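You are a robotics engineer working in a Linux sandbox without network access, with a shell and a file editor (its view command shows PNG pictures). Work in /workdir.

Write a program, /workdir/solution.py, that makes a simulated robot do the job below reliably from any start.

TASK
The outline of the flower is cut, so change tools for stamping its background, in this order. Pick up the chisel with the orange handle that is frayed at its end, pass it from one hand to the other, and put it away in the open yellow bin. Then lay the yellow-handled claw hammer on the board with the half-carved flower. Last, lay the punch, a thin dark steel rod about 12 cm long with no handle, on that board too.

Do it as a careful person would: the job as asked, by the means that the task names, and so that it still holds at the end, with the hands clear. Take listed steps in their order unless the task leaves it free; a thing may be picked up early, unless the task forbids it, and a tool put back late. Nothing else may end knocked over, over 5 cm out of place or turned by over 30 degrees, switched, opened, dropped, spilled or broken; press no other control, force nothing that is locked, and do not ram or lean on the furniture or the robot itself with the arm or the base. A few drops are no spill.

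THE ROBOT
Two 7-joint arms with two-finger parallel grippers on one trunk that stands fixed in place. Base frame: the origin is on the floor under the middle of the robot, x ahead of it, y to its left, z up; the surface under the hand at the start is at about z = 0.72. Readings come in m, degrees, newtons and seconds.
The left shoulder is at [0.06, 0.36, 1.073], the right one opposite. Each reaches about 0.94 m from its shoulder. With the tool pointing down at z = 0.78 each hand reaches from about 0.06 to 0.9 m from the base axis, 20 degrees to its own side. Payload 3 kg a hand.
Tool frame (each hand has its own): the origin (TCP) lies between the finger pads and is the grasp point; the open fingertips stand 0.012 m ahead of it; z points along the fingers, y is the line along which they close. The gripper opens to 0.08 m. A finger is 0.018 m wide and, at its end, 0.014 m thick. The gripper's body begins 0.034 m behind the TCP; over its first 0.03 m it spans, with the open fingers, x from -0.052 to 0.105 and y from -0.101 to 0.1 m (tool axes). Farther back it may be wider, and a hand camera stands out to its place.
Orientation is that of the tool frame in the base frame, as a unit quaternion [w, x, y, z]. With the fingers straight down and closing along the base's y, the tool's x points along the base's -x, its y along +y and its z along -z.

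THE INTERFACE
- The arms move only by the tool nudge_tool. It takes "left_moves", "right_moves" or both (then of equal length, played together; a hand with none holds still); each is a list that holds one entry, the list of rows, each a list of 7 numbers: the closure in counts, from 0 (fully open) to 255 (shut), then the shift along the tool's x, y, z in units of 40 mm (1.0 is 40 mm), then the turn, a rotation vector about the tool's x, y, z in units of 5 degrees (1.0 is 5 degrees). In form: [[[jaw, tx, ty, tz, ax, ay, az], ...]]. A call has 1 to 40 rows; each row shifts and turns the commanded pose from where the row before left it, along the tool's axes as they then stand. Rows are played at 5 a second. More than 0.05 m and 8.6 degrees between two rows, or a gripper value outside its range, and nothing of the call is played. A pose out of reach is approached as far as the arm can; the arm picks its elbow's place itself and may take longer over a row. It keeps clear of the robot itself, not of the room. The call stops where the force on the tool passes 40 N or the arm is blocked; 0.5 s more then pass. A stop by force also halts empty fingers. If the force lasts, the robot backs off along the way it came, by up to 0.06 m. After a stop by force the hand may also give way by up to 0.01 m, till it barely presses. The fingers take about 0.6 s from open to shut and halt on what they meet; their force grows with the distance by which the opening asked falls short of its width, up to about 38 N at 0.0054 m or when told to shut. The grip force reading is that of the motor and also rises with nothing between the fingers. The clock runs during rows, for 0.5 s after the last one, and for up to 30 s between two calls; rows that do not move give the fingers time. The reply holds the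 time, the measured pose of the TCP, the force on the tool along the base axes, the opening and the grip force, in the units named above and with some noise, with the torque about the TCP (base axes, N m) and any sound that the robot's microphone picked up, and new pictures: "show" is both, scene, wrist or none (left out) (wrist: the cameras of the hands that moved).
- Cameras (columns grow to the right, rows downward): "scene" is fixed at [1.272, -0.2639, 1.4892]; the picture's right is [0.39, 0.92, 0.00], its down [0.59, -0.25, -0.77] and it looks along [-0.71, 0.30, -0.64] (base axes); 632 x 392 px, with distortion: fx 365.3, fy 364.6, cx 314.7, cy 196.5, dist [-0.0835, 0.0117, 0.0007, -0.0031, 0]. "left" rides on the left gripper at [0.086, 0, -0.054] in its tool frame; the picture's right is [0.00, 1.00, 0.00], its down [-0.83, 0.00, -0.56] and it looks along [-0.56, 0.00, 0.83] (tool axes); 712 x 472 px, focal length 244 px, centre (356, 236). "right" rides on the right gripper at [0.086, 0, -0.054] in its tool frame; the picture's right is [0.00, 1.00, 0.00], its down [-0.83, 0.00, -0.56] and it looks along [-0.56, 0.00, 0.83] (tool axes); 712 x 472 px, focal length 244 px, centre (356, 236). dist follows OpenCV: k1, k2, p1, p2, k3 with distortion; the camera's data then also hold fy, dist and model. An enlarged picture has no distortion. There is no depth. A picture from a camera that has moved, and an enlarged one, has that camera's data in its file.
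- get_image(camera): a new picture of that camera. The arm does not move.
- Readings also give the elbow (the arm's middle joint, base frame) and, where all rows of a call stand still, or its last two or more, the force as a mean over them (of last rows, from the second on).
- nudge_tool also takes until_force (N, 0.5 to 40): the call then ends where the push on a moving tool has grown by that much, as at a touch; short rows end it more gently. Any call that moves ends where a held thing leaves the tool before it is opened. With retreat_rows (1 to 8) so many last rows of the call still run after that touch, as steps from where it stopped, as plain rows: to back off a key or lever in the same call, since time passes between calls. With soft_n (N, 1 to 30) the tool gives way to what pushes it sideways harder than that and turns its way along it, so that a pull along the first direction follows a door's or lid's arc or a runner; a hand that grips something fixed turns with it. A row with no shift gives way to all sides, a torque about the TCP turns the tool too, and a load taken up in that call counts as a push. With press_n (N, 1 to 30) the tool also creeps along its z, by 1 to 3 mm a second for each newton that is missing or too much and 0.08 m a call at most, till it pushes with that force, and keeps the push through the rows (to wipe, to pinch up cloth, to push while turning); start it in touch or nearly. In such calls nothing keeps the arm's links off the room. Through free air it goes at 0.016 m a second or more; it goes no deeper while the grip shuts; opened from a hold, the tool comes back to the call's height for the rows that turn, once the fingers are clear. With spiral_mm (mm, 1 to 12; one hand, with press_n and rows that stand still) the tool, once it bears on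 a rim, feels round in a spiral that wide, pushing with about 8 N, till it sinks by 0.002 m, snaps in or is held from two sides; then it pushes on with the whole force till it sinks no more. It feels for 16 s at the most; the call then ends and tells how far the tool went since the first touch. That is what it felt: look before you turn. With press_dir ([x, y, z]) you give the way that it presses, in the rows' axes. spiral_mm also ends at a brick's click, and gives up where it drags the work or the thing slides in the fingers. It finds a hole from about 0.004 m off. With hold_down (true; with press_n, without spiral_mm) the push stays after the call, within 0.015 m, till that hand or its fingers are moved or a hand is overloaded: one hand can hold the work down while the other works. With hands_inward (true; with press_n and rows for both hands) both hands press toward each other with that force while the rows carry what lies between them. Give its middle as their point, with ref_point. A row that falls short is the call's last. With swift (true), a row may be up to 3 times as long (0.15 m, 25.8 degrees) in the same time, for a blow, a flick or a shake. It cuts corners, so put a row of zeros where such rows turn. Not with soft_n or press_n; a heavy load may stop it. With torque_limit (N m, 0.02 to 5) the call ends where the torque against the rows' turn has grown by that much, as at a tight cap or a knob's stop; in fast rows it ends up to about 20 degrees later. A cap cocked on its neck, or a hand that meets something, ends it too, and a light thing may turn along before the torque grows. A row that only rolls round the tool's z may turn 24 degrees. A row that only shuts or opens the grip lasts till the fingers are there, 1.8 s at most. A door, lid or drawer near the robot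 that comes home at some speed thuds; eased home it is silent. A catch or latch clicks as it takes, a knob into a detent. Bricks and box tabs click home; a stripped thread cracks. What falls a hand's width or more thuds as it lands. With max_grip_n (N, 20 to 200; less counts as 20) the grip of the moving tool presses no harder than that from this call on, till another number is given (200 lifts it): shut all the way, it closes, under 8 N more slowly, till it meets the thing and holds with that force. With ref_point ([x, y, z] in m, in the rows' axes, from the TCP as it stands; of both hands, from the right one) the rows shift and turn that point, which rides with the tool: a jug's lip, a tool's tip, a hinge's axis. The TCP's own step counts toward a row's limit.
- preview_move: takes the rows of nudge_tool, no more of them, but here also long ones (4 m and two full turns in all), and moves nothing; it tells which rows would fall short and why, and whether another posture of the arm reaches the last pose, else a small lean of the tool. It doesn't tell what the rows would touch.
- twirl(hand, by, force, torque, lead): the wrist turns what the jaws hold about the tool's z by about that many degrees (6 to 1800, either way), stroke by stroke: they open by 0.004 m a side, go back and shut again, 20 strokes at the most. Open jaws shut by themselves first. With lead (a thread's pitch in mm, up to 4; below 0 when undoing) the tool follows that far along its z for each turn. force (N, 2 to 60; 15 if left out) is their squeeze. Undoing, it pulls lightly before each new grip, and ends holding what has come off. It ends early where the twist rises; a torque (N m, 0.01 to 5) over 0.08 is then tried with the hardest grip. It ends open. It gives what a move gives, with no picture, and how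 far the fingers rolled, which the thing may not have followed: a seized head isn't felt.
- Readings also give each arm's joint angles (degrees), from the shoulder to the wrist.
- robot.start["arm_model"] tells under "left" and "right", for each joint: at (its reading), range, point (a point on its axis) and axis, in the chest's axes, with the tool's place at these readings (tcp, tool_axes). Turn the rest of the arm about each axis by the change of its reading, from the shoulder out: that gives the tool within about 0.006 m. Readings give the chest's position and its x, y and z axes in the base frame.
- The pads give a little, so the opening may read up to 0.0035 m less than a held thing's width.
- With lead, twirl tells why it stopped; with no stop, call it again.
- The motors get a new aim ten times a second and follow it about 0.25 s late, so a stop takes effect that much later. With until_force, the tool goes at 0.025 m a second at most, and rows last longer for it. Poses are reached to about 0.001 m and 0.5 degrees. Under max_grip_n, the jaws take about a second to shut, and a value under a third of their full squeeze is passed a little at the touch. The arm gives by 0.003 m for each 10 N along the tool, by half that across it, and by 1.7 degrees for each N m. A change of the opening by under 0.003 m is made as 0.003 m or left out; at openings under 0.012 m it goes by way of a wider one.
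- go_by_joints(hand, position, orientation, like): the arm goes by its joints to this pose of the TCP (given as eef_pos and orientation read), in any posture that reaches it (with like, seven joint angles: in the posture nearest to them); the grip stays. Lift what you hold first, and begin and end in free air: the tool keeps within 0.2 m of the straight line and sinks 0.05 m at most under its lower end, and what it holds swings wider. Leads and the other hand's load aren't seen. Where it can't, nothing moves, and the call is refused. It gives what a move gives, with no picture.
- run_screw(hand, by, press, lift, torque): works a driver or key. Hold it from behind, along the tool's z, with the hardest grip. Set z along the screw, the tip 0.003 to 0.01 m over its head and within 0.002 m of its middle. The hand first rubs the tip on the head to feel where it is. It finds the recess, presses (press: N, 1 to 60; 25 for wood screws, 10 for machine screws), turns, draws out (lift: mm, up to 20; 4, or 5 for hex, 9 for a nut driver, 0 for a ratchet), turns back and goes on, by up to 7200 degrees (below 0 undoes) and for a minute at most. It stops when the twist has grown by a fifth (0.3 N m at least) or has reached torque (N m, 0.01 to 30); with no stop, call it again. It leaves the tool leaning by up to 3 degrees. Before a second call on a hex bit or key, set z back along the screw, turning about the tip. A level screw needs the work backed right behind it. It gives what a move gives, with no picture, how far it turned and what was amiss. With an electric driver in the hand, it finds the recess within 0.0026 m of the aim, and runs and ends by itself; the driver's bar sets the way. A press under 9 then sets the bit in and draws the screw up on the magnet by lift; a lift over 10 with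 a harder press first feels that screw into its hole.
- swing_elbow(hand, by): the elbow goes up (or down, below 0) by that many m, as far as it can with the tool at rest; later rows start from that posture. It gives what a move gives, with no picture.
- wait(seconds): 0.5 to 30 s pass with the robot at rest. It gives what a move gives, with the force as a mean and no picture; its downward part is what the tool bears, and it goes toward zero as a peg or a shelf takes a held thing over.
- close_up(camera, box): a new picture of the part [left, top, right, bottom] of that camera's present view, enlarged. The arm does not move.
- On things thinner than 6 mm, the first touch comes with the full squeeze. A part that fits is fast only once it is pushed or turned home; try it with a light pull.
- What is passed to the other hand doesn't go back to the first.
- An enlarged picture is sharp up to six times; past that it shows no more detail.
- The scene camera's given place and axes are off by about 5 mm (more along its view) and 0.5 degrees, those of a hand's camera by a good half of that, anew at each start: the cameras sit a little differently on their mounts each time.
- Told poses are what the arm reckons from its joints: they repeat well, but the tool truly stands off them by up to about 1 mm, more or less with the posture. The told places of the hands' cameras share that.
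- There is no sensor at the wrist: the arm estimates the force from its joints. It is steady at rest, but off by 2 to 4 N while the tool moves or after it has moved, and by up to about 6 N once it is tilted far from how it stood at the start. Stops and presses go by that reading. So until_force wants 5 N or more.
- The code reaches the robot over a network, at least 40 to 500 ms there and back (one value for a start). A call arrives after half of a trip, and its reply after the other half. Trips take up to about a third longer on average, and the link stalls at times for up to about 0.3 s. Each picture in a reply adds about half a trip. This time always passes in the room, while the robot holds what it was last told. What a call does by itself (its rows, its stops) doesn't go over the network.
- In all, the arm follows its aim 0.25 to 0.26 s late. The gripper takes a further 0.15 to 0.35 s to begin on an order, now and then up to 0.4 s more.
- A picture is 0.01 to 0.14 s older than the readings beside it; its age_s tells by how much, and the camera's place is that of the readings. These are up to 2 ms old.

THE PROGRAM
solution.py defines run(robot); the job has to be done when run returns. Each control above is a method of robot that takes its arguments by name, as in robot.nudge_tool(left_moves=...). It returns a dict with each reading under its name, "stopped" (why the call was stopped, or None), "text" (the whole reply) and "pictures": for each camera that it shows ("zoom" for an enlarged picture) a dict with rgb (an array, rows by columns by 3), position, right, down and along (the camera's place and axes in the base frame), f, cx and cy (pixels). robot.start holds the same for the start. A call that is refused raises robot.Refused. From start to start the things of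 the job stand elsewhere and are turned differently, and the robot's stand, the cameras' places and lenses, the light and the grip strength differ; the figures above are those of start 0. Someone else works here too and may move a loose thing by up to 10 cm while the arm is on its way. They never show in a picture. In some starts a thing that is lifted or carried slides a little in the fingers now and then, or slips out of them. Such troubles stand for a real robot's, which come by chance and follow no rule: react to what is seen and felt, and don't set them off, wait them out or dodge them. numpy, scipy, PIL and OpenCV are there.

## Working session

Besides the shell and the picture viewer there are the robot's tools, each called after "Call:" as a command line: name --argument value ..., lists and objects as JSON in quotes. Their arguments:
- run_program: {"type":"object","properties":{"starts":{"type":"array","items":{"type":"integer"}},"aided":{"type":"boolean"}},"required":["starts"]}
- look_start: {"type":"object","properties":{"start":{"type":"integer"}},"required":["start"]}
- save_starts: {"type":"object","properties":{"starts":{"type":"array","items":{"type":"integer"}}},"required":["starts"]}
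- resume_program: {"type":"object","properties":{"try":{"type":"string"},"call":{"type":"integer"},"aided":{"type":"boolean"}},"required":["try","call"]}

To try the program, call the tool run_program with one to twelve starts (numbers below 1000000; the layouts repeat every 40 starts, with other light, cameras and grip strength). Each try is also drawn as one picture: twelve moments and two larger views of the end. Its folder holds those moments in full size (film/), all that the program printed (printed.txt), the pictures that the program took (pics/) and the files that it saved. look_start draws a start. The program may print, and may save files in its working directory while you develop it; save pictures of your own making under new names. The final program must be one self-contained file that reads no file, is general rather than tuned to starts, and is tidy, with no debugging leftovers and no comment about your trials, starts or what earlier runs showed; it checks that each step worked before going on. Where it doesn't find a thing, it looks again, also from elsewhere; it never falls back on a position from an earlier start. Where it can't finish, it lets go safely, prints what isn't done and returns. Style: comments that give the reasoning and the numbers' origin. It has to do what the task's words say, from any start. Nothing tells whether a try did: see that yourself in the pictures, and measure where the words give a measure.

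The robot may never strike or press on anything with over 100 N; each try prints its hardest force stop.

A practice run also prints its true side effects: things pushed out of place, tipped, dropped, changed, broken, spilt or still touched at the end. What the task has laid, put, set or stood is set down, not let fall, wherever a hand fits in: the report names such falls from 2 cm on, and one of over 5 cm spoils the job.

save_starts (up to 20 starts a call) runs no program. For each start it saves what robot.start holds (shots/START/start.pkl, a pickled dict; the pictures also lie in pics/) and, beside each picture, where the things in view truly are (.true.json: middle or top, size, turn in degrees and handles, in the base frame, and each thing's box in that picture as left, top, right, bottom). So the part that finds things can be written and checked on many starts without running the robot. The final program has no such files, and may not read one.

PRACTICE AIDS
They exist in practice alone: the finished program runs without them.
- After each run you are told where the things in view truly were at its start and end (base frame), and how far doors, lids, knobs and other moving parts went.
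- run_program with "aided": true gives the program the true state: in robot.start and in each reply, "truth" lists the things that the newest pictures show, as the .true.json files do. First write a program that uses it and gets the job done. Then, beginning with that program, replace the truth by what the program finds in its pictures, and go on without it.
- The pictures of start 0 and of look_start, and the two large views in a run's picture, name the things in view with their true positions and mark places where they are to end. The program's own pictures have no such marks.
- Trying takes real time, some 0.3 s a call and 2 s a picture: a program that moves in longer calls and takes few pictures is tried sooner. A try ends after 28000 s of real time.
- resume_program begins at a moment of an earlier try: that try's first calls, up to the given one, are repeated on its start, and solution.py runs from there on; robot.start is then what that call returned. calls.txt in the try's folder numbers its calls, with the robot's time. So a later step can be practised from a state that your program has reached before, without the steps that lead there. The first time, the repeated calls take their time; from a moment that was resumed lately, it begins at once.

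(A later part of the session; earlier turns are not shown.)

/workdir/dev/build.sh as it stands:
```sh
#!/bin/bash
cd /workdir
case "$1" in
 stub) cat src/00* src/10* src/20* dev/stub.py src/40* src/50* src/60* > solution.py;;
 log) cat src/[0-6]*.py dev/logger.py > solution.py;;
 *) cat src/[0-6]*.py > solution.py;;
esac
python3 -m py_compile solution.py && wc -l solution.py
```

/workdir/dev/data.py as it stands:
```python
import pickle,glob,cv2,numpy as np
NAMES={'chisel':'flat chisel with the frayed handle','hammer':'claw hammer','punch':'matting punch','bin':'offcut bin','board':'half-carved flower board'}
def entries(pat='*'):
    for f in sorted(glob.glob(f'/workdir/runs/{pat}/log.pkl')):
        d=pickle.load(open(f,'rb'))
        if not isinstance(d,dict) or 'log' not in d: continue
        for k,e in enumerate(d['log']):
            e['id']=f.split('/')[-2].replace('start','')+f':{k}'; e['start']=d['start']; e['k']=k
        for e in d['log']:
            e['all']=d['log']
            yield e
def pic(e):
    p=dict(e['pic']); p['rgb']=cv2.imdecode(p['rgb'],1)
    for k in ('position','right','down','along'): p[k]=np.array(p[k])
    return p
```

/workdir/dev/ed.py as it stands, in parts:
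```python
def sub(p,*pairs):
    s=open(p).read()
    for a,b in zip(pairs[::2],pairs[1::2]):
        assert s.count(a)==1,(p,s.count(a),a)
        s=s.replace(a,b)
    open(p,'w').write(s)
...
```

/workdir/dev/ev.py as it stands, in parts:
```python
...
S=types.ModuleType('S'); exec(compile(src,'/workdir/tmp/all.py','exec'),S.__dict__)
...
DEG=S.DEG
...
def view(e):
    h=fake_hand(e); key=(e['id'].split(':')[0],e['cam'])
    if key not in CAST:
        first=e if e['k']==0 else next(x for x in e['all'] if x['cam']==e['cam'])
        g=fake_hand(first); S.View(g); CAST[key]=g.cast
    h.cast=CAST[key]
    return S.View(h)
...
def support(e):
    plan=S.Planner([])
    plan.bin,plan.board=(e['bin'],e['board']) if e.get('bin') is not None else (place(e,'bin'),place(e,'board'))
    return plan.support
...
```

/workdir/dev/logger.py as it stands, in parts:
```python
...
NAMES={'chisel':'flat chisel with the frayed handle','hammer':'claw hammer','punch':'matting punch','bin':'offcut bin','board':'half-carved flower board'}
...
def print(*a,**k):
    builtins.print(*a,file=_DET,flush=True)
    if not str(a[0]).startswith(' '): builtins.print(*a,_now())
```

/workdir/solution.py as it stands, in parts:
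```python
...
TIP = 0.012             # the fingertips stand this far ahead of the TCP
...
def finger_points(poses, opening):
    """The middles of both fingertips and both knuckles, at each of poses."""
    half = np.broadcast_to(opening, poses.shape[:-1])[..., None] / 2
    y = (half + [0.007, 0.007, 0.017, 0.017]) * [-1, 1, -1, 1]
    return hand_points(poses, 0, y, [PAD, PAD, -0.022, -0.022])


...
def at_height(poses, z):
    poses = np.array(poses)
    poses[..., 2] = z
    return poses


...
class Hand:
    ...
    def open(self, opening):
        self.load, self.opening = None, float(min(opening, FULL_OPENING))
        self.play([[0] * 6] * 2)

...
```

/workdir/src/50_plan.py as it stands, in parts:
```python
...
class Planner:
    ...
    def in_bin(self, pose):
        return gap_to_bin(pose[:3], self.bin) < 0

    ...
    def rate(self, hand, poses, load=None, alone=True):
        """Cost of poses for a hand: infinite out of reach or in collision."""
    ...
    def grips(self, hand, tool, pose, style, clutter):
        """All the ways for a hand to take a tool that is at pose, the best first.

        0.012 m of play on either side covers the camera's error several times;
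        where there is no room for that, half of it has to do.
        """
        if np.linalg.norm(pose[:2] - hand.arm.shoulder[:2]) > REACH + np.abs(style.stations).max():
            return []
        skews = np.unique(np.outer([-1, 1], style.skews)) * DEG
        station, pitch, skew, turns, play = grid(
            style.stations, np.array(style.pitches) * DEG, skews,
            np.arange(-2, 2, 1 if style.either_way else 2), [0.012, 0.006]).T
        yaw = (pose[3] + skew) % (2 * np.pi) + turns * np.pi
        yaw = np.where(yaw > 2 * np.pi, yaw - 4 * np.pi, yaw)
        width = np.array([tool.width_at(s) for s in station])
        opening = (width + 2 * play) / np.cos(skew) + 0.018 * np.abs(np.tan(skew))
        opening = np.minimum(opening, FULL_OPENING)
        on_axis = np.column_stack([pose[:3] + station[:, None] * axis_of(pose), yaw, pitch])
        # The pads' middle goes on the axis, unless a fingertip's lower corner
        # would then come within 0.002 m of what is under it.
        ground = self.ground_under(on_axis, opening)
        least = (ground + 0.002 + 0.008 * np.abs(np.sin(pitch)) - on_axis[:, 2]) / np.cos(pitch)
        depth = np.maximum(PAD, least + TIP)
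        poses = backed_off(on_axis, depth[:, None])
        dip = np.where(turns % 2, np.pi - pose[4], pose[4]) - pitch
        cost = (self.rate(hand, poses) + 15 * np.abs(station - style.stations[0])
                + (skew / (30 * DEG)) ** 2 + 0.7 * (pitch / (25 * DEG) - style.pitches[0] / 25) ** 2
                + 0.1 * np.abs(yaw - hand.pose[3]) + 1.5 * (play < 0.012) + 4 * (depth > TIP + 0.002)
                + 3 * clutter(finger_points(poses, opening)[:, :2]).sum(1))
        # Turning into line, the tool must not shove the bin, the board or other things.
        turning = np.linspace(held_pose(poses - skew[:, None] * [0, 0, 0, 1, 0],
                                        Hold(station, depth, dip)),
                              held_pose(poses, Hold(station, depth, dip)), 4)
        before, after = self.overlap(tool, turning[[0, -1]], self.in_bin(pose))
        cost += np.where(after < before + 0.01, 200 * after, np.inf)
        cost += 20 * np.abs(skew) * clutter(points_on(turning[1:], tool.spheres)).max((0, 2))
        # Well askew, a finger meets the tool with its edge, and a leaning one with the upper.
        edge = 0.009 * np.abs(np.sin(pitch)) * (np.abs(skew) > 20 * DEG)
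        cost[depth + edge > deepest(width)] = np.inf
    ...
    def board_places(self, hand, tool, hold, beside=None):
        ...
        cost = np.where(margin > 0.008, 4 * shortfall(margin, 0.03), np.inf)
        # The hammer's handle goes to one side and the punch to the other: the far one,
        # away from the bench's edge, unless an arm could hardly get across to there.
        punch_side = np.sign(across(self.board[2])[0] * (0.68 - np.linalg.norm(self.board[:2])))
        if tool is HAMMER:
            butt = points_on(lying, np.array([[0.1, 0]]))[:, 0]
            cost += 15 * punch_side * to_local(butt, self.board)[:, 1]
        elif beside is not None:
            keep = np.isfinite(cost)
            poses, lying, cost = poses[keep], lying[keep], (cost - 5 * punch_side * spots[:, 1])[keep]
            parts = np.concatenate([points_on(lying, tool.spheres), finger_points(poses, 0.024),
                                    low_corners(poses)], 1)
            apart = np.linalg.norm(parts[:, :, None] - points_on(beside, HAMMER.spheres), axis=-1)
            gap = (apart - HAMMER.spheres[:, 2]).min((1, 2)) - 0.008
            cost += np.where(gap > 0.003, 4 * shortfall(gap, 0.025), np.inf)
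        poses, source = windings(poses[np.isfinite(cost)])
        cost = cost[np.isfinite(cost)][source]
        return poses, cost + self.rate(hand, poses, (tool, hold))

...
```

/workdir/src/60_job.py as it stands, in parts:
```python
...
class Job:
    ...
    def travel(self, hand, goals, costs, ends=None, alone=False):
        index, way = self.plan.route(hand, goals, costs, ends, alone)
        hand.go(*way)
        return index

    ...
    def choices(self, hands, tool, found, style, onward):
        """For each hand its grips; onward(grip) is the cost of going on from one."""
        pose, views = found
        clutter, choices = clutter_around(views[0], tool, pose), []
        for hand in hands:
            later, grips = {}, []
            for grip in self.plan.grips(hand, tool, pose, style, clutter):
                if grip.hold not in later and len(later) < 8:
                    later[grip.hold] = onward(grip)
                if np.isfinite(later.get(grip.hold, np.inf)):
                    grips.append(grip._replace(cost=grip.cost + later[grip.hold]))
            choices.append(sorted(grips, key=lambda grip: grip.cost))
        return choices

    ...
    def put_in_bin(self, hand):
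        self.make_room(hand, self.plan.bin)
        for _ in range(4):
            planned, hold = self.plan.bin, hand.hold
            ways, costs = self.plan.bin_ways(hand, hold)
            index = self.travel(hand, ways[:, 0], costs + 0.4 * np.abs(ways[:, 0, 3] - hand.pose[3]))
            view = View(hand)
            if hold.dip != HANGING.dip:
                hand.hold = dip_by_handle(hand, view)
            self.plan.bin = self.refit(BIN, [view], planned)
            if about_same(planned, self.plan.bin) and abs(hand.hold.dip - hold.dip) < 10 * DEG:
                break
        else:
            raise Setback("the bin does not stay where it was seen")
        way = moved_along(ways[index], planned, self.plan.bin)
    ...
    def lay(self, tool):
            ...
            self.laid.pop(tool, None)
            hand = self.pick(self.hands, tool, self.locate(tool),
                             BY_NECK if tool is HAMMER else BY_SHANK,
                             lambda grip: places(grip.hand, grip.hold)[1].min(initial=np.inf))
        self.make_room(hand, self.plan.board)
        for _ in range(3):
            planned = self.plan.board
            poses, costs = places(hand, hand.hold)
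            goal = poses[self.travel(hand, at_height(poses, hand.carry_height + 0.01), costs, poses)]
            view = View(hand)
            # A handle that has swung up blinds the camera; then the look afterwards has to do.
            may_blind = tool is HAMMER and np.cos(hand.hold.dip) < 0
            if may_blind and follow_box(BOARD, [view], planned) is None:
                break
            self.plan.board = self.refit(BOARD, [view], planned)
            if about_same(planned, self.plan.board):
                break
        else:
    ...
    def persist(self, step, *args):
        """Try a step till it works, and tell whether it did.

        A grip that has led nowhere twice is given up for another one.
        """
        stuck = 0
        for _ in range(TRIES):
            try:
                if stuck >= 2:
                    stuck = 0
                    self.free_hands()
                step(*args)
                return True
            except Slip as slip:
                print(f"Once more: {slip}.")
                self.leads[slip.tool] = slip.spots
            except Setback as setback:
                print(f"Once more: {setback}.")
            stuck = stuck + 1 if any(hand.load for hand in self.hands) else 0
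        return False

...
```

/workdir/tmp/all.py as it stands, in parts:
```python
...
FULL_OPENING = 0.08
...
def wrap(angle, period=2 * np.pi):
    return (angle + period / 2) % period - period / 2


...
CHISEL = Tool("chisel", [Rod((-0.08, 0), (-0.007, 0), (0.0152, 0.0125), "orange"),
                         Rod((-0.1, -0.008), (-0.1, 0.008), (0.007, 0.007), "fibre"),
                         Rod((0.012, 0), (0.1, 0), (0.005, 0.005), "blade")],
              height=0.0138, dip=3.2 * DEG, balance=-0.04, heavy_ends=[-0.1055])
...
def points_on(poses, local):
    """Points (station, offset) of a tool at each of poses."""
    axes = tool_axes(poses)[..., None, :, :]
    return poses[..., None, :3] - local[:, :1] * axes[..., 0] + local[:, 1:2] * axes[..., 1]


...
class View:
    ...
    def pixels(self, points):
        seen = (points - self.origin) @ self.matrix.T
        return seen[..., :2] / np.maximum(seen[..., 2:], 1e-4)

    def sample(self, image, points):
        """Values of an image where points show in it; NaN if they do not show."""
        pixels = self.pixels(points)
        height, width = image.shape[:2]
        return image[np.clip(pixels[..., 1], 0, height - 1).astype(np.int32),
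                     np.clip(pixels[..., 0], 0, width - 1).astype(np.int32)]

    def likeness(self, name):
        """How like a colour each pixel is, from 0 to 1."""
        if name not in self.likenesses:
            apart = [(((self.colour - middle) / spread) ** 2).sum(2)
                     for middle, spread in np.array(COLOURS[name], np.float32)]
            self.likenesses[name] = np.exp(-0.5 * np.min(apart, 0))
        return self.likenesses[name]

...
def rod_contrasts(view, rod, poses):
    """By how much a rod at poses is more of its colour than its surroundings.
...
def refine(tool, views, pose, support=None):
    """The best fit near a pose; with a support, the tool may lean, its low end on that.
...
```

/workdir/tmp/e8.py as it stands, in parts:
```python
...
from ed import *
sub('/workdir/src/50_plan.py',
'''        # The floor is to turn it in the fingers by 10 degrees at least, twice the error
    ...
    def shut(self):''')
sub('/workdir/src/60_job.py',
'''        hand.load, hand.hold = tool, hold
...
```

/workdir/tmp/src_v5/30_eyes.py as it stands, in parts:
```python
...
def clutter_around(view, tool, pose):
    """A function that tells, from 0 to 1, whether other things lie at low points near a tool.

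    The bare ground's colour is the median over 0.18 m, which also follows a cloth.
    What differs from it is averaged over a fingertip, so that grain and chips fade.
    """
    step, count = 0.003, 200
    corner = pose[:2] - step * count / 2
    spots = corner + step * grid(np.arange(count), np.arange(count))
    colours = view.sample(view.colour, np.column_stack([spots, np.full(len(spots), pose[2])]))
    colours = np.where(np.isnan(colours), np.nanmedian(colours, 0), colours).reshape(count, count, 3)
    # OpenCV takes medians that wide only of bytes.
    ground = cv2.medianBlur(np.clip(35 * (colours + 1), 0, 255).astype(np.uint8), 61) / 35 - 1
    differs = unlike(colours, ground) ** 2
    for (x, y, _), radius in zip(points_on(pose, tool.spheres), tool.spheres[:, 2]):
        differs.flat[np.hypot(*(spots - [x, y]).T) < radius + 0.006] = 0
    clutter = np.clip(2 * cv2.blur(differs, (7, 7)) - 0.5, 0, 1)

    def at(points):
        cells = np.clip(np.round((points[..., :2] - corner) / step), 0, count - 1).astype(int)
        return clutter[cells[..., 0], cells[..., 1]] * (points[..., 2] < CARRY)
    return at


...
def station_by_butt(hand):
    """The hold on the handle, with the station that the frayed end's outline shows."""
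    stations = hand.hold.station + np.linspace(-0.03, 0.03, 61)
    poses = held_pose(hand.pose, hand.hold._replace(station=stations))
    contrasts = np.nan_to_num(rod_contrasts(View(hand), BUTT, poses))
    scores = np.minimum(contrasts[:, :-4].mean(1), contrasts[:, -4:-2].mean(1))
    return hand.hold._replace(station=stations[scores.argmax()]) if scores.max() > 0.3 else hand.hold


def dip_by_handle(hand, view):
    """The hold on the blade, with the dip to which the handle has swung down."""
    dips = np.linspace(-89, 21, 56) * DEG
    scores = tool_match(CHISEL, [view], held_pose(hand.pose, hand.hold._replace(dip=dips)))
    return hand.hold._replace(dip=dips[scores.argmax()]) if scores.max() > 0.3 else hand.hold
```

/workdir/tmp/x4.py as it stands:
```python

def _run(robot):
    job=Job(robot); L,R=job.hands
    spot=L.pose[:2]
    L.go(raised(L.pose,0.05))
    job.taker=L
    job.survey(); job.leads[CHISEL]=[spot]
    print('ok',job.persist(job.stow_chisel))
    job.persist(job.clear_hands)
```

```bash
cd /workdir; cat > tmp/t1.py <<'E'
import sys; sys.path.insert(0,'/workdir/dev')
from ev import *
E=list(entries('034_start267'))
true=np.array([0.603,0.237,0.83,-1.8,-90*DEG]); fit=np.array([0.6087,0.2498,0.831,-1.8,-90*DEG])
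ims=[]
for k in (14,20,21,22,23):
    v=view(E[k]); rgb=pic(E[k])['rgb'].copy(); c=v.pixels(true[:3])
    Z=4; x0,y0=int(c[0])-40,max(0,int(c[1])-70)
    if k==14: x0+=0
    crop=cv2.resize(rgb[y0:y0+190,x0:x0+80],None,fx=Z,fy=Z,interpolation=cv2.INTER_CUBIC)
    for pose,col in ((true,(0,255,0)),(fit,(255,0,0))):
        for r in S.CHISEL.rods:
            P=S.points_on(pose,np.array([r.start,r.end]))
            for p,rad in zip(P,r.radii):
                q=(v.pixels(p)-[x0,y0])*Z; d=((p-v.origin)@v.matrix.T)[2]
                cv2.circle(crop,tuple(map(int,q)),int(rad*244/d*Z),col,1)
    ims.append(crop)
    print(k,[np.round(np.nanmean(S.rod_contrasts(v,r,np.array([true,fit])),1),2) for r in S.CHISEL.rods])
    print(np.round(S.rod_contrasts(v,S.CHISEL.rods[0],np.array([true,fit])),1)); print(np.round(S.rod_contrasts(v,S.CHISEL.rods[2],np.array([true,fit])),1))
cv2.imwrite('tmp/m.png',np.hstack(ims)[:,:,::-1])
E
python3 tmp/t1.py
```

```text
14 [array([ 0.52, -0.04], dtype=float32), array([-0.15,  0.04], dtype=float32), array([ 0.31, -0.43], dtype=float32)]
[[ 0.7  0.7  0.8  0.8  0.9  0.8  0.5  0.3  0.4  0.6 -0.1 -0.1]
 [-0.4 -0.5 -0.5 -0.4  0.3  0.1  0.  -0.   0.3  0.6 -0.  -0.1]]
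[[ 0.4  0.1  0.5  0.6  0.6  0.6  0.4  0.5  0.5 -0.4 -0.4  0.1  0.5]
 [-0.6 -0.6 -0.7 -0.7 -0.6 -0.6 -0.6 -0.6 -0.4 -0.5 -0.4  0.4  0.3]]
20 [array([0.33, 0.66], dtype=float32), array([0.01, 0.15], dtype=float32), array([0.22, 0.57], dtype=float32)]
[[ 0.7  0.7  0.6  0.6  0.7  0.7  0.8  0.2 -0.5 -0.5 -0.1 -0.1]
 [ 0.8  0.8  0.8  0.7  0.7  0.7  0.8  0.8  0.6  0.7  0.2  0.2]]
[[ 0.4  0.7  0.6  0.5  0.6 -0.2  nan  nan  nan -0.2 -0.6  nan  nan]
 [ 0.4 -0.3  0.7  0.8  0.9  0.7  nan  nan  nan  0.5  0.7  nan  nan]]
21 [array([0.47, 0.6 ], dtype=float32), array([-0.1 ,  0.12], dtype=float32), array([0.4 , 0.64], dtype=float32)]
[[ 0.8  0.7  0.5  0.6  0.8  0.9  0.3  0.1  0.5  0.6 -0.1 -0.1]
 [ 0.7  0.7  0.7  0.8  0.7  0.8  0.8  0.8  0.4  0.5  0.1  0.2]]
[[ 0.1  0.7  0.7  0.7  0.7  0.5  0.5  0.7 -0.   0.2  0.5  0.  -0. ]
 [ 0.6 -0.4  0.7  0.8  0.8  0.8  0.7  0.6  0.5  0.9  1.   0.7  0.6]]
22 [array([0.49, 0.59], dtype=float32), array([-0.19,  0.11], dtype=float32), array([0.44, 0.67], dtype=float32)]
[[ 0.7  0.8  0.7  0.7  0.6  0.7  0.7 -0.1  0.4  0.8 -0.1 -0.1]
 [ 0.6  0.6  0.7  0.8  0.8  0.9  0.8  0.8  0.  -0.1  0.2  0.9]]
[[ 0.5  0.7  0.8  0.7  0.6  0.7  0.6  0.7  0.3  0.2 -0.6  0.   0.5]
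 [ 0.3  0.8  0.5  0.8  0.7  0.9  0.8  0.9  1.   0.   0.5  0.7  1. ]]
23 [array([0.53, 0.65], dtype=float32), array([-0.16,  0.17], dtype=float32), array([0.23, 0.63], dtype=float32)]
[[ 0.7  0.8  0.7  0.7  0.6  0.7  0.8  0.4  0.4  0.7 -0.1 -0.1]
 [ 0.7  0.6  0.8  0.9  0.9  0.8  0.8  0.8  0.1  0.2  0.3  0.9]]
[[-0.5  0.8  0.7  0.5  0.7  0.6  0.5  0.5  0.2 -0.6 -0.6 -0.   0.1]
 [ 0.8  0.3  0.7  0.6  0.9  1.   0.9  0.7  0.6  0.1  0.8  0.5  0.5]]
```

View /workdir/tmp/m.png

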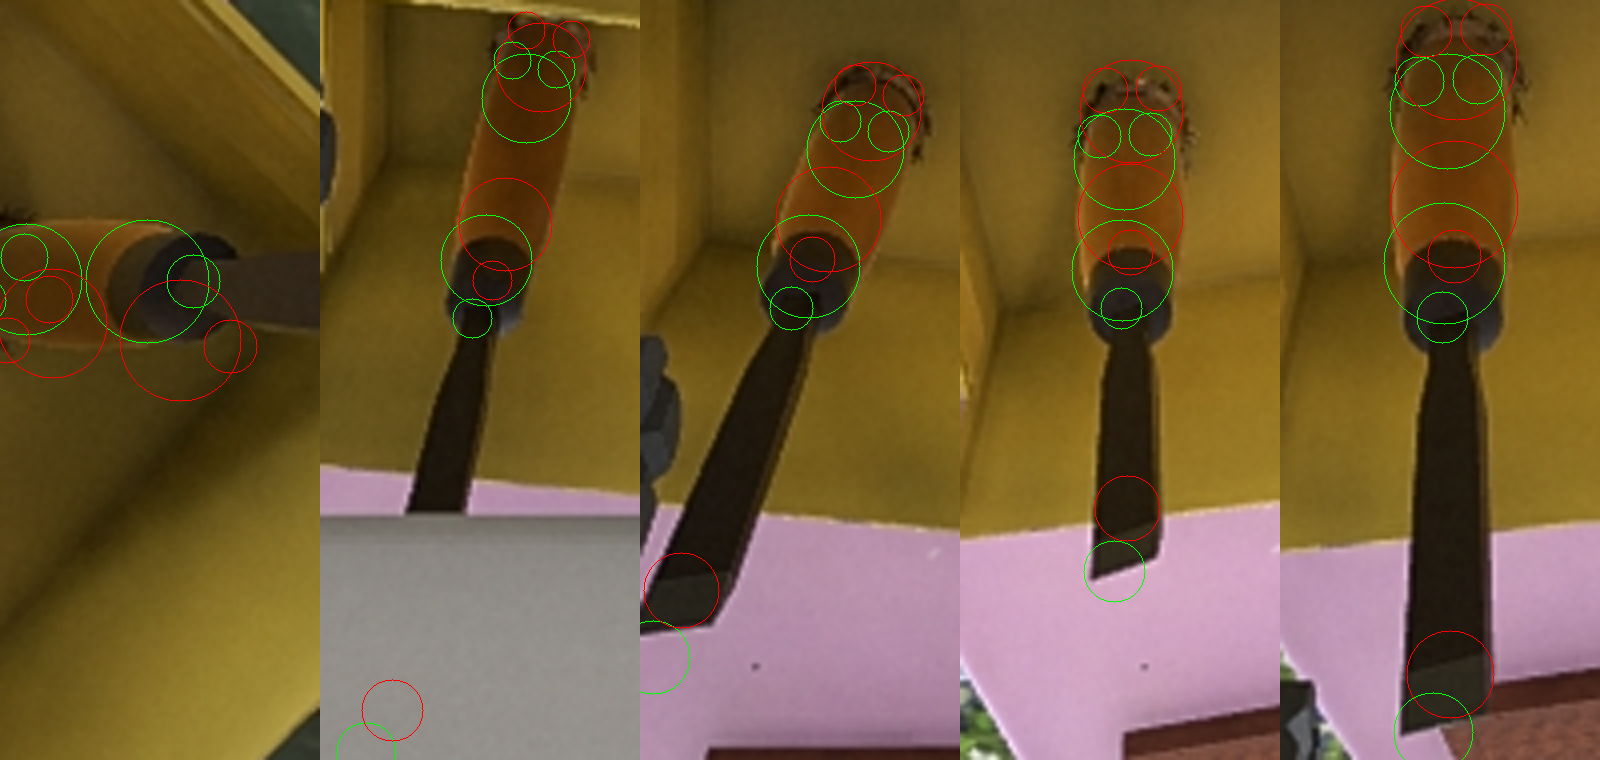

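```bash
cd /workdir; ls dev; cat > tmp/t2.py <<'E'
import sys; sys.path.insert(0,'/workdir/dev')
from ev import *
import pickle
old=S.rod_contrasts
unit,points_on=S.unit,S.points_on
def new(view, rod, poses):
    ends = points_on(poses, np.array([rod.start, rod.end])).astype(np.float32)
    axis = unit(ends[:, 1] - ends[:, 0])
    sight = unit(ends - view.origin.astype(np.float32))
    side = unit(np.cross(axis, sight[:, 0]))
    ends += np.float32(rod.radii)[:,None] * np.cross(axis, side)[:, None]
    sight = unit(ends - view.origin.astype(np.float32))
    image = view.likeness(rod.colour)
    along = np.linspace(0, 1, rod.count, dtype=np.float32)[:, None]
    middles = ends[:, :1] + along * (ends[:, 1:] - ends[:, :1])
    radii = rod.radii[0] + along * (rod.radii[1] - rod.radii[0])
    offsets = radii * [-0.7, 0, 0.7, -1, -1, 1, 1] + [0, 0, 0, -0.0015, -0.004, 0.0015, 0.004]
    values = view.sample(image, middles[:, :, None] + offsets[..., None] * side[:, None, None])
    beside = np.fmax(values[..., 3:5].mean(-1), values[..., 5:].mean(-1))
    contrasts = [values[..., :3].mean(-1) - beside]
    for end, outward in ((0, -1), (1, 1)):
        offsets = outward * np.array([-0.002, -0.005, 0.002, 0.005])
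        onward = np.cross(sight[:, end], side)
        at = ends[:, end] + outward * rod.radii[end] * axis
        values = view.sample(image, at[:, None] + offsets[:, None] * onward[:, None])
        contrasts.append(values[:, :2] - values[:, 2:])
    contrasts = np.hstack(contrasts)
    return np.sign(contrasts) * np.sqrt(np.abs(contrasts))
def new2(view, rod, poses):
    # shift only along the picture's direction of the rod: depth (and so width) stays that of the axis
    ends = points_on(poses, np.array([rod.start, rod.end])).astype(np.float32)
    axis = unit(ends[:, 1] - ends[:, 0])
    sight = unit(ends - view.origin.astype(np.float32))
    side = unit(np.cross(axis, sight[:, 0]))
    onward = np.cross(sight, side[:, None])
    cos = (sight * axis[:, None]).sum(-1, keepdims=True)
    ends += np.float32(rod.radii)[:,None] * cos * onward
    image = view.likeness(rod.colour)
    along = np.linspace(0, 1, rod.count, dtype=np.float32)[:, None]
    middles = ends[:, :1] + along * (ends[:, 1:] - ends[:, :1])
    radii = rod.radii[0] + along * (rod.radii[1] - rod.radii[0])
    offsets = radii * [-0.7, 0, 0.7, -1, -1, 1, 1] + [0, 0, 0, -0.0015, -0.004, 0.0015, 0.004]
    values = view.sample(image, middles[:, :, None] + offsets[..., None] * side[:, None, None])
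    beside = np.fmax(values[..., 3:5].mean(-1), values[..., 5:].mean(-1))
    contrasts = [values[..., :3].mean(-1) - beside]
    for end, outward in ((0, -1), (1, 1)):
        offsets = outward * np.array([-0.002, -0.005, 0.002, 0.005])
        at = ends[:, end] + outward * rod.radii[end] * axis
        values = view.sample(image, at[:, None] + offsets[:, None] * onward[:, end, None])
        contrasts.append(values[:, :2] - values[:, 2:])
    contrasts = np.hstack(contrasts)
    return np.sign(contrasts) * np.sqrt(np.abs(contrasts))
if __name__=='__main__':
  E=list(entries('034_start267'))
  sup=support(E[21]); t=E[21]['truth'][NAMES['chisel']]
  def tip(p): return S.points_on(p,np.array([[0.078,0]]))[0]
  true=np.array([*t['centre'][:2],t['centre'][2]+0.078])
  for ks in ([20,21],[20,21,22,23],[13,14],[13,14,15],[28,29],[28,29,30,31],[36,37],[42,43]):
    V=[view(E[k]) for k in ks]; out=[]
    for fn in (old,new,new2):
        S.rod_contrasts=fn
        f=S.refine(S.CHISEL,V,np.array([0.607,0.245,0.831,-1.8,-87*DEG]),sup)
        out+= [round(f.score,2),np.round((tip(f.where)-true)[:2]*1000),'|']
    print(ks,*out)
E
python3 tmp/t2.py
```

```text
build.sh
data.py
ed.py
ev.py
exp.sh
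explore.py
logger.py
montage.py
quick.py
show.py
show2.py
showm.py
stub.py
util.py
[20, 21] 0.51 [ 5. 11.] | 0.47 [4. 6.] | 0.47 [4. 6.] |
[20, 21, 22, 23] 0.52 [5. 9.] | 0.48 [4. 8.] | 0.48 [4. 7.] |
[13, 14] 0.36 [1. 0.] | 0.44 [-1.  1.] | 0.44 [-0.  1.] |
[13, 14, 15] 0.34 [ 1. -0.] | 0.4 [ 2. -2.] | 0.4 [-0. -2.] |
[28, 29] 0.55 [ 8. 12.] | 0.49 [ 8. 12.] | 0.48 [ 8. 12.] |
[28, 29, 30, 31] 0.55 [8. 9.] | 0.5 [6. 5.] | 0.5 [6. 5.] |
[36, 37] 0.56 [ 9. 13.] | 0.51 [ 9. 14.] | 0.51 [ 9. 13.] |
[42, 43] 0.34 [2. 0.] | 0.41 [-1.  1.] | 0.4 [0. 4.] |
```

```bash
cd /workdir; cp -r src tmp/src_v6; sed -n 28,42p runs/034_start267/calls.txt; python3 - <<'E'
import sys; sys.path.insert(0,'dev')
from ed import *
sub('src/50_plan.py',
'''        0.012 m of play on either side covers the camera's error several times;
        where there is no room for that, half of it has to do.
''','''        0.012 m of play on either side covers the camera's error several times;
        where there is no room for that, half of it has to do. A steep tool is seen
        almost end on, which adds up to 0.015 m along the line of sight.
''',
'''        opening = (width + 2 * play) / np.cos(skew) + 0.018 * np.abs(np.tan(skew))
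        opening = np.minimum(opening, FULL_OPENING)
''','''        span = width + 2 * (play + 0.015 * np.sin(pose[4]) ** 2)
        opening = np.minimum(span / np.cos(skew) + 0.018 * np.abs(np.tan(skew)), FULL_OPENING)
''')
sub('src/60_job.py',
'''        pose, views = found
        if self.plan.in_bin(pose) and not self.plan.grips(
''','''        pose, views = found
        if pose[4] < -75 * DEG:
            # That steep, it stands upright on its butt and any heading will do: so it is
            # given the one at which the fingers close along the unsure line of sight.
            x, y = pose[:2] - views[-1].origin[:2]
            pose[3:] = wrap(np.arctan2(-x, y), np.pi), -np.pi / 2
        if self.plan.in_bin(pose) and not self.plan.grips(
''',
'''            except Setback as setback:
                print(f"Once more: {setback}.")
            stuck''','''            except (Setback, ValueError, IndexError) as setback:
                # numpy raises the last two where a picture leaves nothing to choose from.
                print(f"Once more: {setback}.")
            stuck''')
E
awk 'length>100{print FILENAME": "FNR": "length}' src/*.py; dev/exp.sh tmp/x4.py
```

```text
28 78.0 s nudge_tool
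29 79.9 s nudge_tool
30 81.4 s nudge_tool
31 82.9 s nudge_tool
32 88.8 s nudge_tool
33 89.0 s get_image
34 90.6 s nudge_tool
35 96.0 s nudge_tool
36 97.6 s wait
37 99.5 s nudge_tool
38 101.4 s nudge_tool
39 101.6 s get_image
40 103.4 s nudge_tool
41 103.6 s get_image
42 114.5 s nudge_tool
src/30_eyes.py: 407: 101
src/30_eyes.py: 432: 101
src/50_plan.py: 198: 101
src/50_plan.py: 292: 102
src/60_job.py: 316: 101
src/60_job.py: 424: 101
1960 solution.py
```

Call:
resume_program --try "034_start267" --call 36 --aided true

```text
start 267: the program ran to its end; ended at 263 s after 54 calls; force stops 0; side effects: none; picture: runs/035_start267/film.png
truly, at the start (base frame, m): flat chisel with the frayed handle middle [0.777, -0.325, 0.734], turned 100.0 degrees; offcut bin middle [0.657, 0.243, 0.783], turned -97.0 degrees; claw hammer middle [0.897, 0.041, 0.734], turned 102.0 degrees; half-carved flower board middle [0.596, -0.256, 0.729], turned -91.0 degrees; matting punch middle [0.931, 0.272, 0.725], turned -101.0 degrees; wood chip middle [0.62, 0.395, 0.721], turned -161.0 degrees; wood chip middle [0.51, 0.405, 0.721], turned -105.0 degrees; pencil middle [0.655, 0.51, 0.724], turned 93.0 degrees
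truly, at the end (base frame, m): flat chisel with the frayed handle middle [0.669, 0.232, 0.736], turned 17.0 degrees; offcut bin middle [0.657, 0.242, 0.783], turned -97.0 degrees; claw hammer middle [0.897, 0.041, 0.734], turned 102.0 degrees; half-carved flower board middle [0.596, -0.256, 0.729], turned -91.0 degrees; matting punch middle [0.931, 0.272, 0.725], turned -101.0 degrees; practice blank middle [0.545, 0.6, 0.729], turned 92.0 degrees; wood chip middle [0.51, 0.405, 0.721], turned -105.0 degrees; pencil middle [0.655, 0.51, 0.724], turned 93.0 degrees
Once more: the chisel is no longer where it was. t=171
ok True t=246
real 602 cpu 85 t=263 t=263
```

```bash
cd /workdir; cut -c1-200 runs/035_start267/detail.txt
```

```text
   MOVED flat chisel with the frayed handle [0.594, 0.235, 0.83] -171.0 -> [0.603, 0.237, 0.83] 64.0 90
  find_box bin [0.656 0.246 3.049] err [ 1.8 -3.4  1.7] t=110 pic 3
  find_box board [ 0.597 -0.249  1.563] err [-7.3  0.8  0.6] t=110 pic 3
  tool_fits chisel [0.514 0.517 0.806] dip -52 s0.23 f-0.12 | [0.418 0.722 0.734] dip 3 s0.22 fnan err [267.1 122.2 -19.1] true z 0.83 t=145 pic 5
  tool_fits chisel [0.608 0.228 0.83 ] dip -80 s0.40 f0.75 | [0.526 0.411 0.793] dip -42 s0.28 f0.55 err [  -8.7   -5.9 -140.8] true z 0.83 t=157 pic 7
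  follow_box bin [0.658 0.249 3.013] err [ 0.3 -7.3 -0.4] t=157 pic 7
  hover left [0.607 0.227 0.911] yaw 30 pitch -8 cost 2.5 st 0.078 depth 0.0030 open 0.064 t=171 pic 7
  confirm chisel NO s0.39 shown 1.00 d [-3.9 11.4] -12.2 err [ -1.8   4.  -65.5] t=171 pic 8
Once more: the chisel is no longer where it was.
  tool_fits chisel [0.623 0.396 0.796] dip -43 s0.27 f0.46 | [0.371 0.671 0.734] dip 3 s0.22 fnan err [ 160.3   -0.6 -163.1] true z 0.83 t=177 pic 10
  tool_fits chisel [0.608 0.231 0.829] dip -77 s0.32 f0.77 | [0.932 0.337 0.734] dip 3 s0.30 f-0.07 err [  -5.2   -5.2 -145.5] true z 0.83 t=189 pic 12
  follow_box bin [0.658 0.25  3.029] err [ 0.2 -7.6  0.5] t=189 pic 12
  hover left [0.607 0.231 0.91 ] yaw 28 pitch -8 cost 2.4 st 0.078 depth 0.0030 open 0.064 t=205 pic 12
  confirm chisel NO s0.37 shown 1.00 d [-1.6  8.4] -3.8 err [  0.7   1.  -58.7] t=205 pic 13
  confirm chisel OK s0.43 shown 1.00 d [-6.8  7.5] 3.4 err [ -3.    4.6 -51.5] t=207 pic 14
  feel left False dz -0.0007 z 0.9112 F [ 0.7 -0.5  0. ] {'creep': 0.005} t=211 pic 14
  shut left 0.0032 t=213 pic 14
   inhand left chisel off [-0.001  0.002  0.   ] tilt 91 exp 90 w 0.0032 t=215
  dip_by_handle -82 -> -82 t=215 pic 15
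   inhand left chisel off [-0.001  0.001  0.001] tilt 91 exp 82 w 0.0032 t=219
  dip_by_handle -82 -> -79 t=219 pic 16
  follow_box bin [0.662 0.247 3.029] err [-4.1 -5.3  0.5] t=219 pic 16
  feel left False dz -0.0011 z 0.8800 F [-2.2  0.1 -0.1] {'force': 14} t=232 pic 16
  feel left False dz 0.0001 z 0.8138 F [-1.6  0.7  1.6] {'force': 12, 'creep': 0.006} t=237 pic 16
   MOVED flat chisel with the frayed handle [0.608, 0.243, 0.975] 3.0 -> [0.669, 0.232, 0.736] 17.0 175
  tool_fits chisel [0.664 0.233 0.738] dip 3 s0.61 f0.78 | [0.671 0.263 0.824] dip -69 s0.30 f0.39 err [-4.2  2.8  0.7] true z 0.736 t=246 pic 18
  follow_box bin [0.658 0.248 3.02 ] err [-0.5 -5.6  0. ] t=246 pic 18
ok True
real 602 cpu 85 t=263
```

```bash
cd /workdir; python3 - <<'E'
import sys; sys.path.insert(0,'dev')
from ed import *
sub('src/30_eyes.py',
'''    colours = np.where(np.isnan(colours), np.nanmedian(colours, 0), colours).reshape(count, count, 3)
''','''    colours = np.where(np.isnan(colours), np.nanmedian(colours, 0), colours)
    colours = colours.reshape(count, count, 3)
''',
'''    return hand.hold._replace(station=stations[scores.argmax()]) if scores.max() > 0.3 else hand.hold
''','''    seen = hand.hold._replace(station=stations[scores.argmax()])
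    return seen if scores.max() > 0.3 else hand.hold
''',
'''    return hand.hold._replace(dip=dips[scores.argmax()]) if scores.max() > 0.3 else hand.hold
''','''    seen = hand.hold._replace(dip=dips[scores.argmax()])
    return seen if scores.max() > 0.3 else hand.hold
''')
sub('src/50_plan.py',
'''        cost = (self.rate(hand, poses) + 15 * np.abs(station - style.stations[0])
                + (skew / (30 * DEG)) ** 2 + 0.7 * (pitch / (25 * DEG) - style.pitches[0] / 25) ** 2
                + 0.1 * np.abs(yaw - hand.pose[3]) + 1.5 * (play < 0.012) + 4 * (depth > TIP + 0.002)
                + 3 * clutter(finger_points(poses, opening)[:, :2]).sum(1))
''','''        cost = (self.rate(hand, poses) + 15 * np.abs(station - style.stations[0])
                + (skew / (30 * DEG)) ** 2 + 0.7 * (pitch / (25 * DEG) - style.pitches[0] / 25) ** 2
                + 0.1 * np.abs(yaw - hand.pose[3]) + 1.5 * (play < 0.012)
                + 4 * (depth > TIP + 0.002)
                + 3 * clutter(finger_points(poses, opening)[:, :2]).sum(1))
''',
'''            keep = np.isfinite(cost)
            poses, lying, cost = poses[keep], lying[keep], (cost - 5 * punch_side * spots[:, 1])[keep]
''','''            cost -= 5 * punch_side * spots[:, 1]
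            poses, lying, cost = (values[np.isfinite(cost)] for values in (poses, lying, cost))
''')
sub('src/60_job.py',
'''            index = self.travel(hand, ways[:, 0], costs + 0.4 * np.abs(ways[:, 0, 3] - hand.pose[3]))
''','''            costs += 0.4 * np.abs(ways[:, 0, 3] - hand.pose[3])
            index = self.travel(hand, ways[:, 0], costs)
''',
'''            goal = poses[self.travel(hand, at_height(poses, hand.carry_height + 0.01), costs, poses)]
''','''            above = at_height(poses, hand.carry_height + 0.01)
            goal = poses[self.travel(hand, above, costs, poses)]
''')
E
awk 'length>100{print FILENAME": "FNR": "length}' src/*.py; dev/build.sh; python3 - <<'E'
import ast,re,collections
s=open('/workdir/solution.py').read(); t=ast.parse(s)
names=set()
for n in ast.walk(t):
    if isinstance(n,(ast.FunctionDef,ast.ClassDef)): names.add(n.name)
for n in t.body:
    if isinstance(n,ast.Assign):
        for x in ast.walk(n.targets[0]):
            if isinstance(x,ast.Name): names.add(x.id)
for m in re.findall(r'self\.(\w+)\s*=',s): names.add(m)
for n in sorted(names):
    c=len(re.findall(r'\b'+n+r'\b',s))
    if c<2: print('unused',n)
# unused locals
for f in ast.walk(t):
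    if isinstance(f,ast.FunctionDef):
        st={x.id for x in ast.walk(f) if isinstance(x,ast.Name) and isinstance(x.ctx,ast.Store)}|{a.arg for a in f.args.args}
        ld={x.id for x in ast.walk(f) if isinstance(x,ast.Name) and isinstance(x.ctx,ast.Load)}
        if st-ld-{'_','self'}: print(f.name,st-ld-{'_','self'})
E
python3 -m pyflakes solution.py 2>&1 | head; grep -n -i -E "trial|start [0-9]|run [0-9]|earlier|truth|debug" solution.py
```

```text
1884 solution.py
unused BIN_WALL
unused run
python3.13: No module named pyflakes
903:    def check_load(self, *earlier):
906:            raise Slip(tool, [held_pose(pose, self.hold)[:2] for pose in (self.pose, *earlier)])
```

```bash
cd /workdir; sed -i '/^BIN_WALL = /d' src/00_head.py; dev/build.sh; cp solution.py tmp/solution_v7.py
```

```text
1883 solution.py
```

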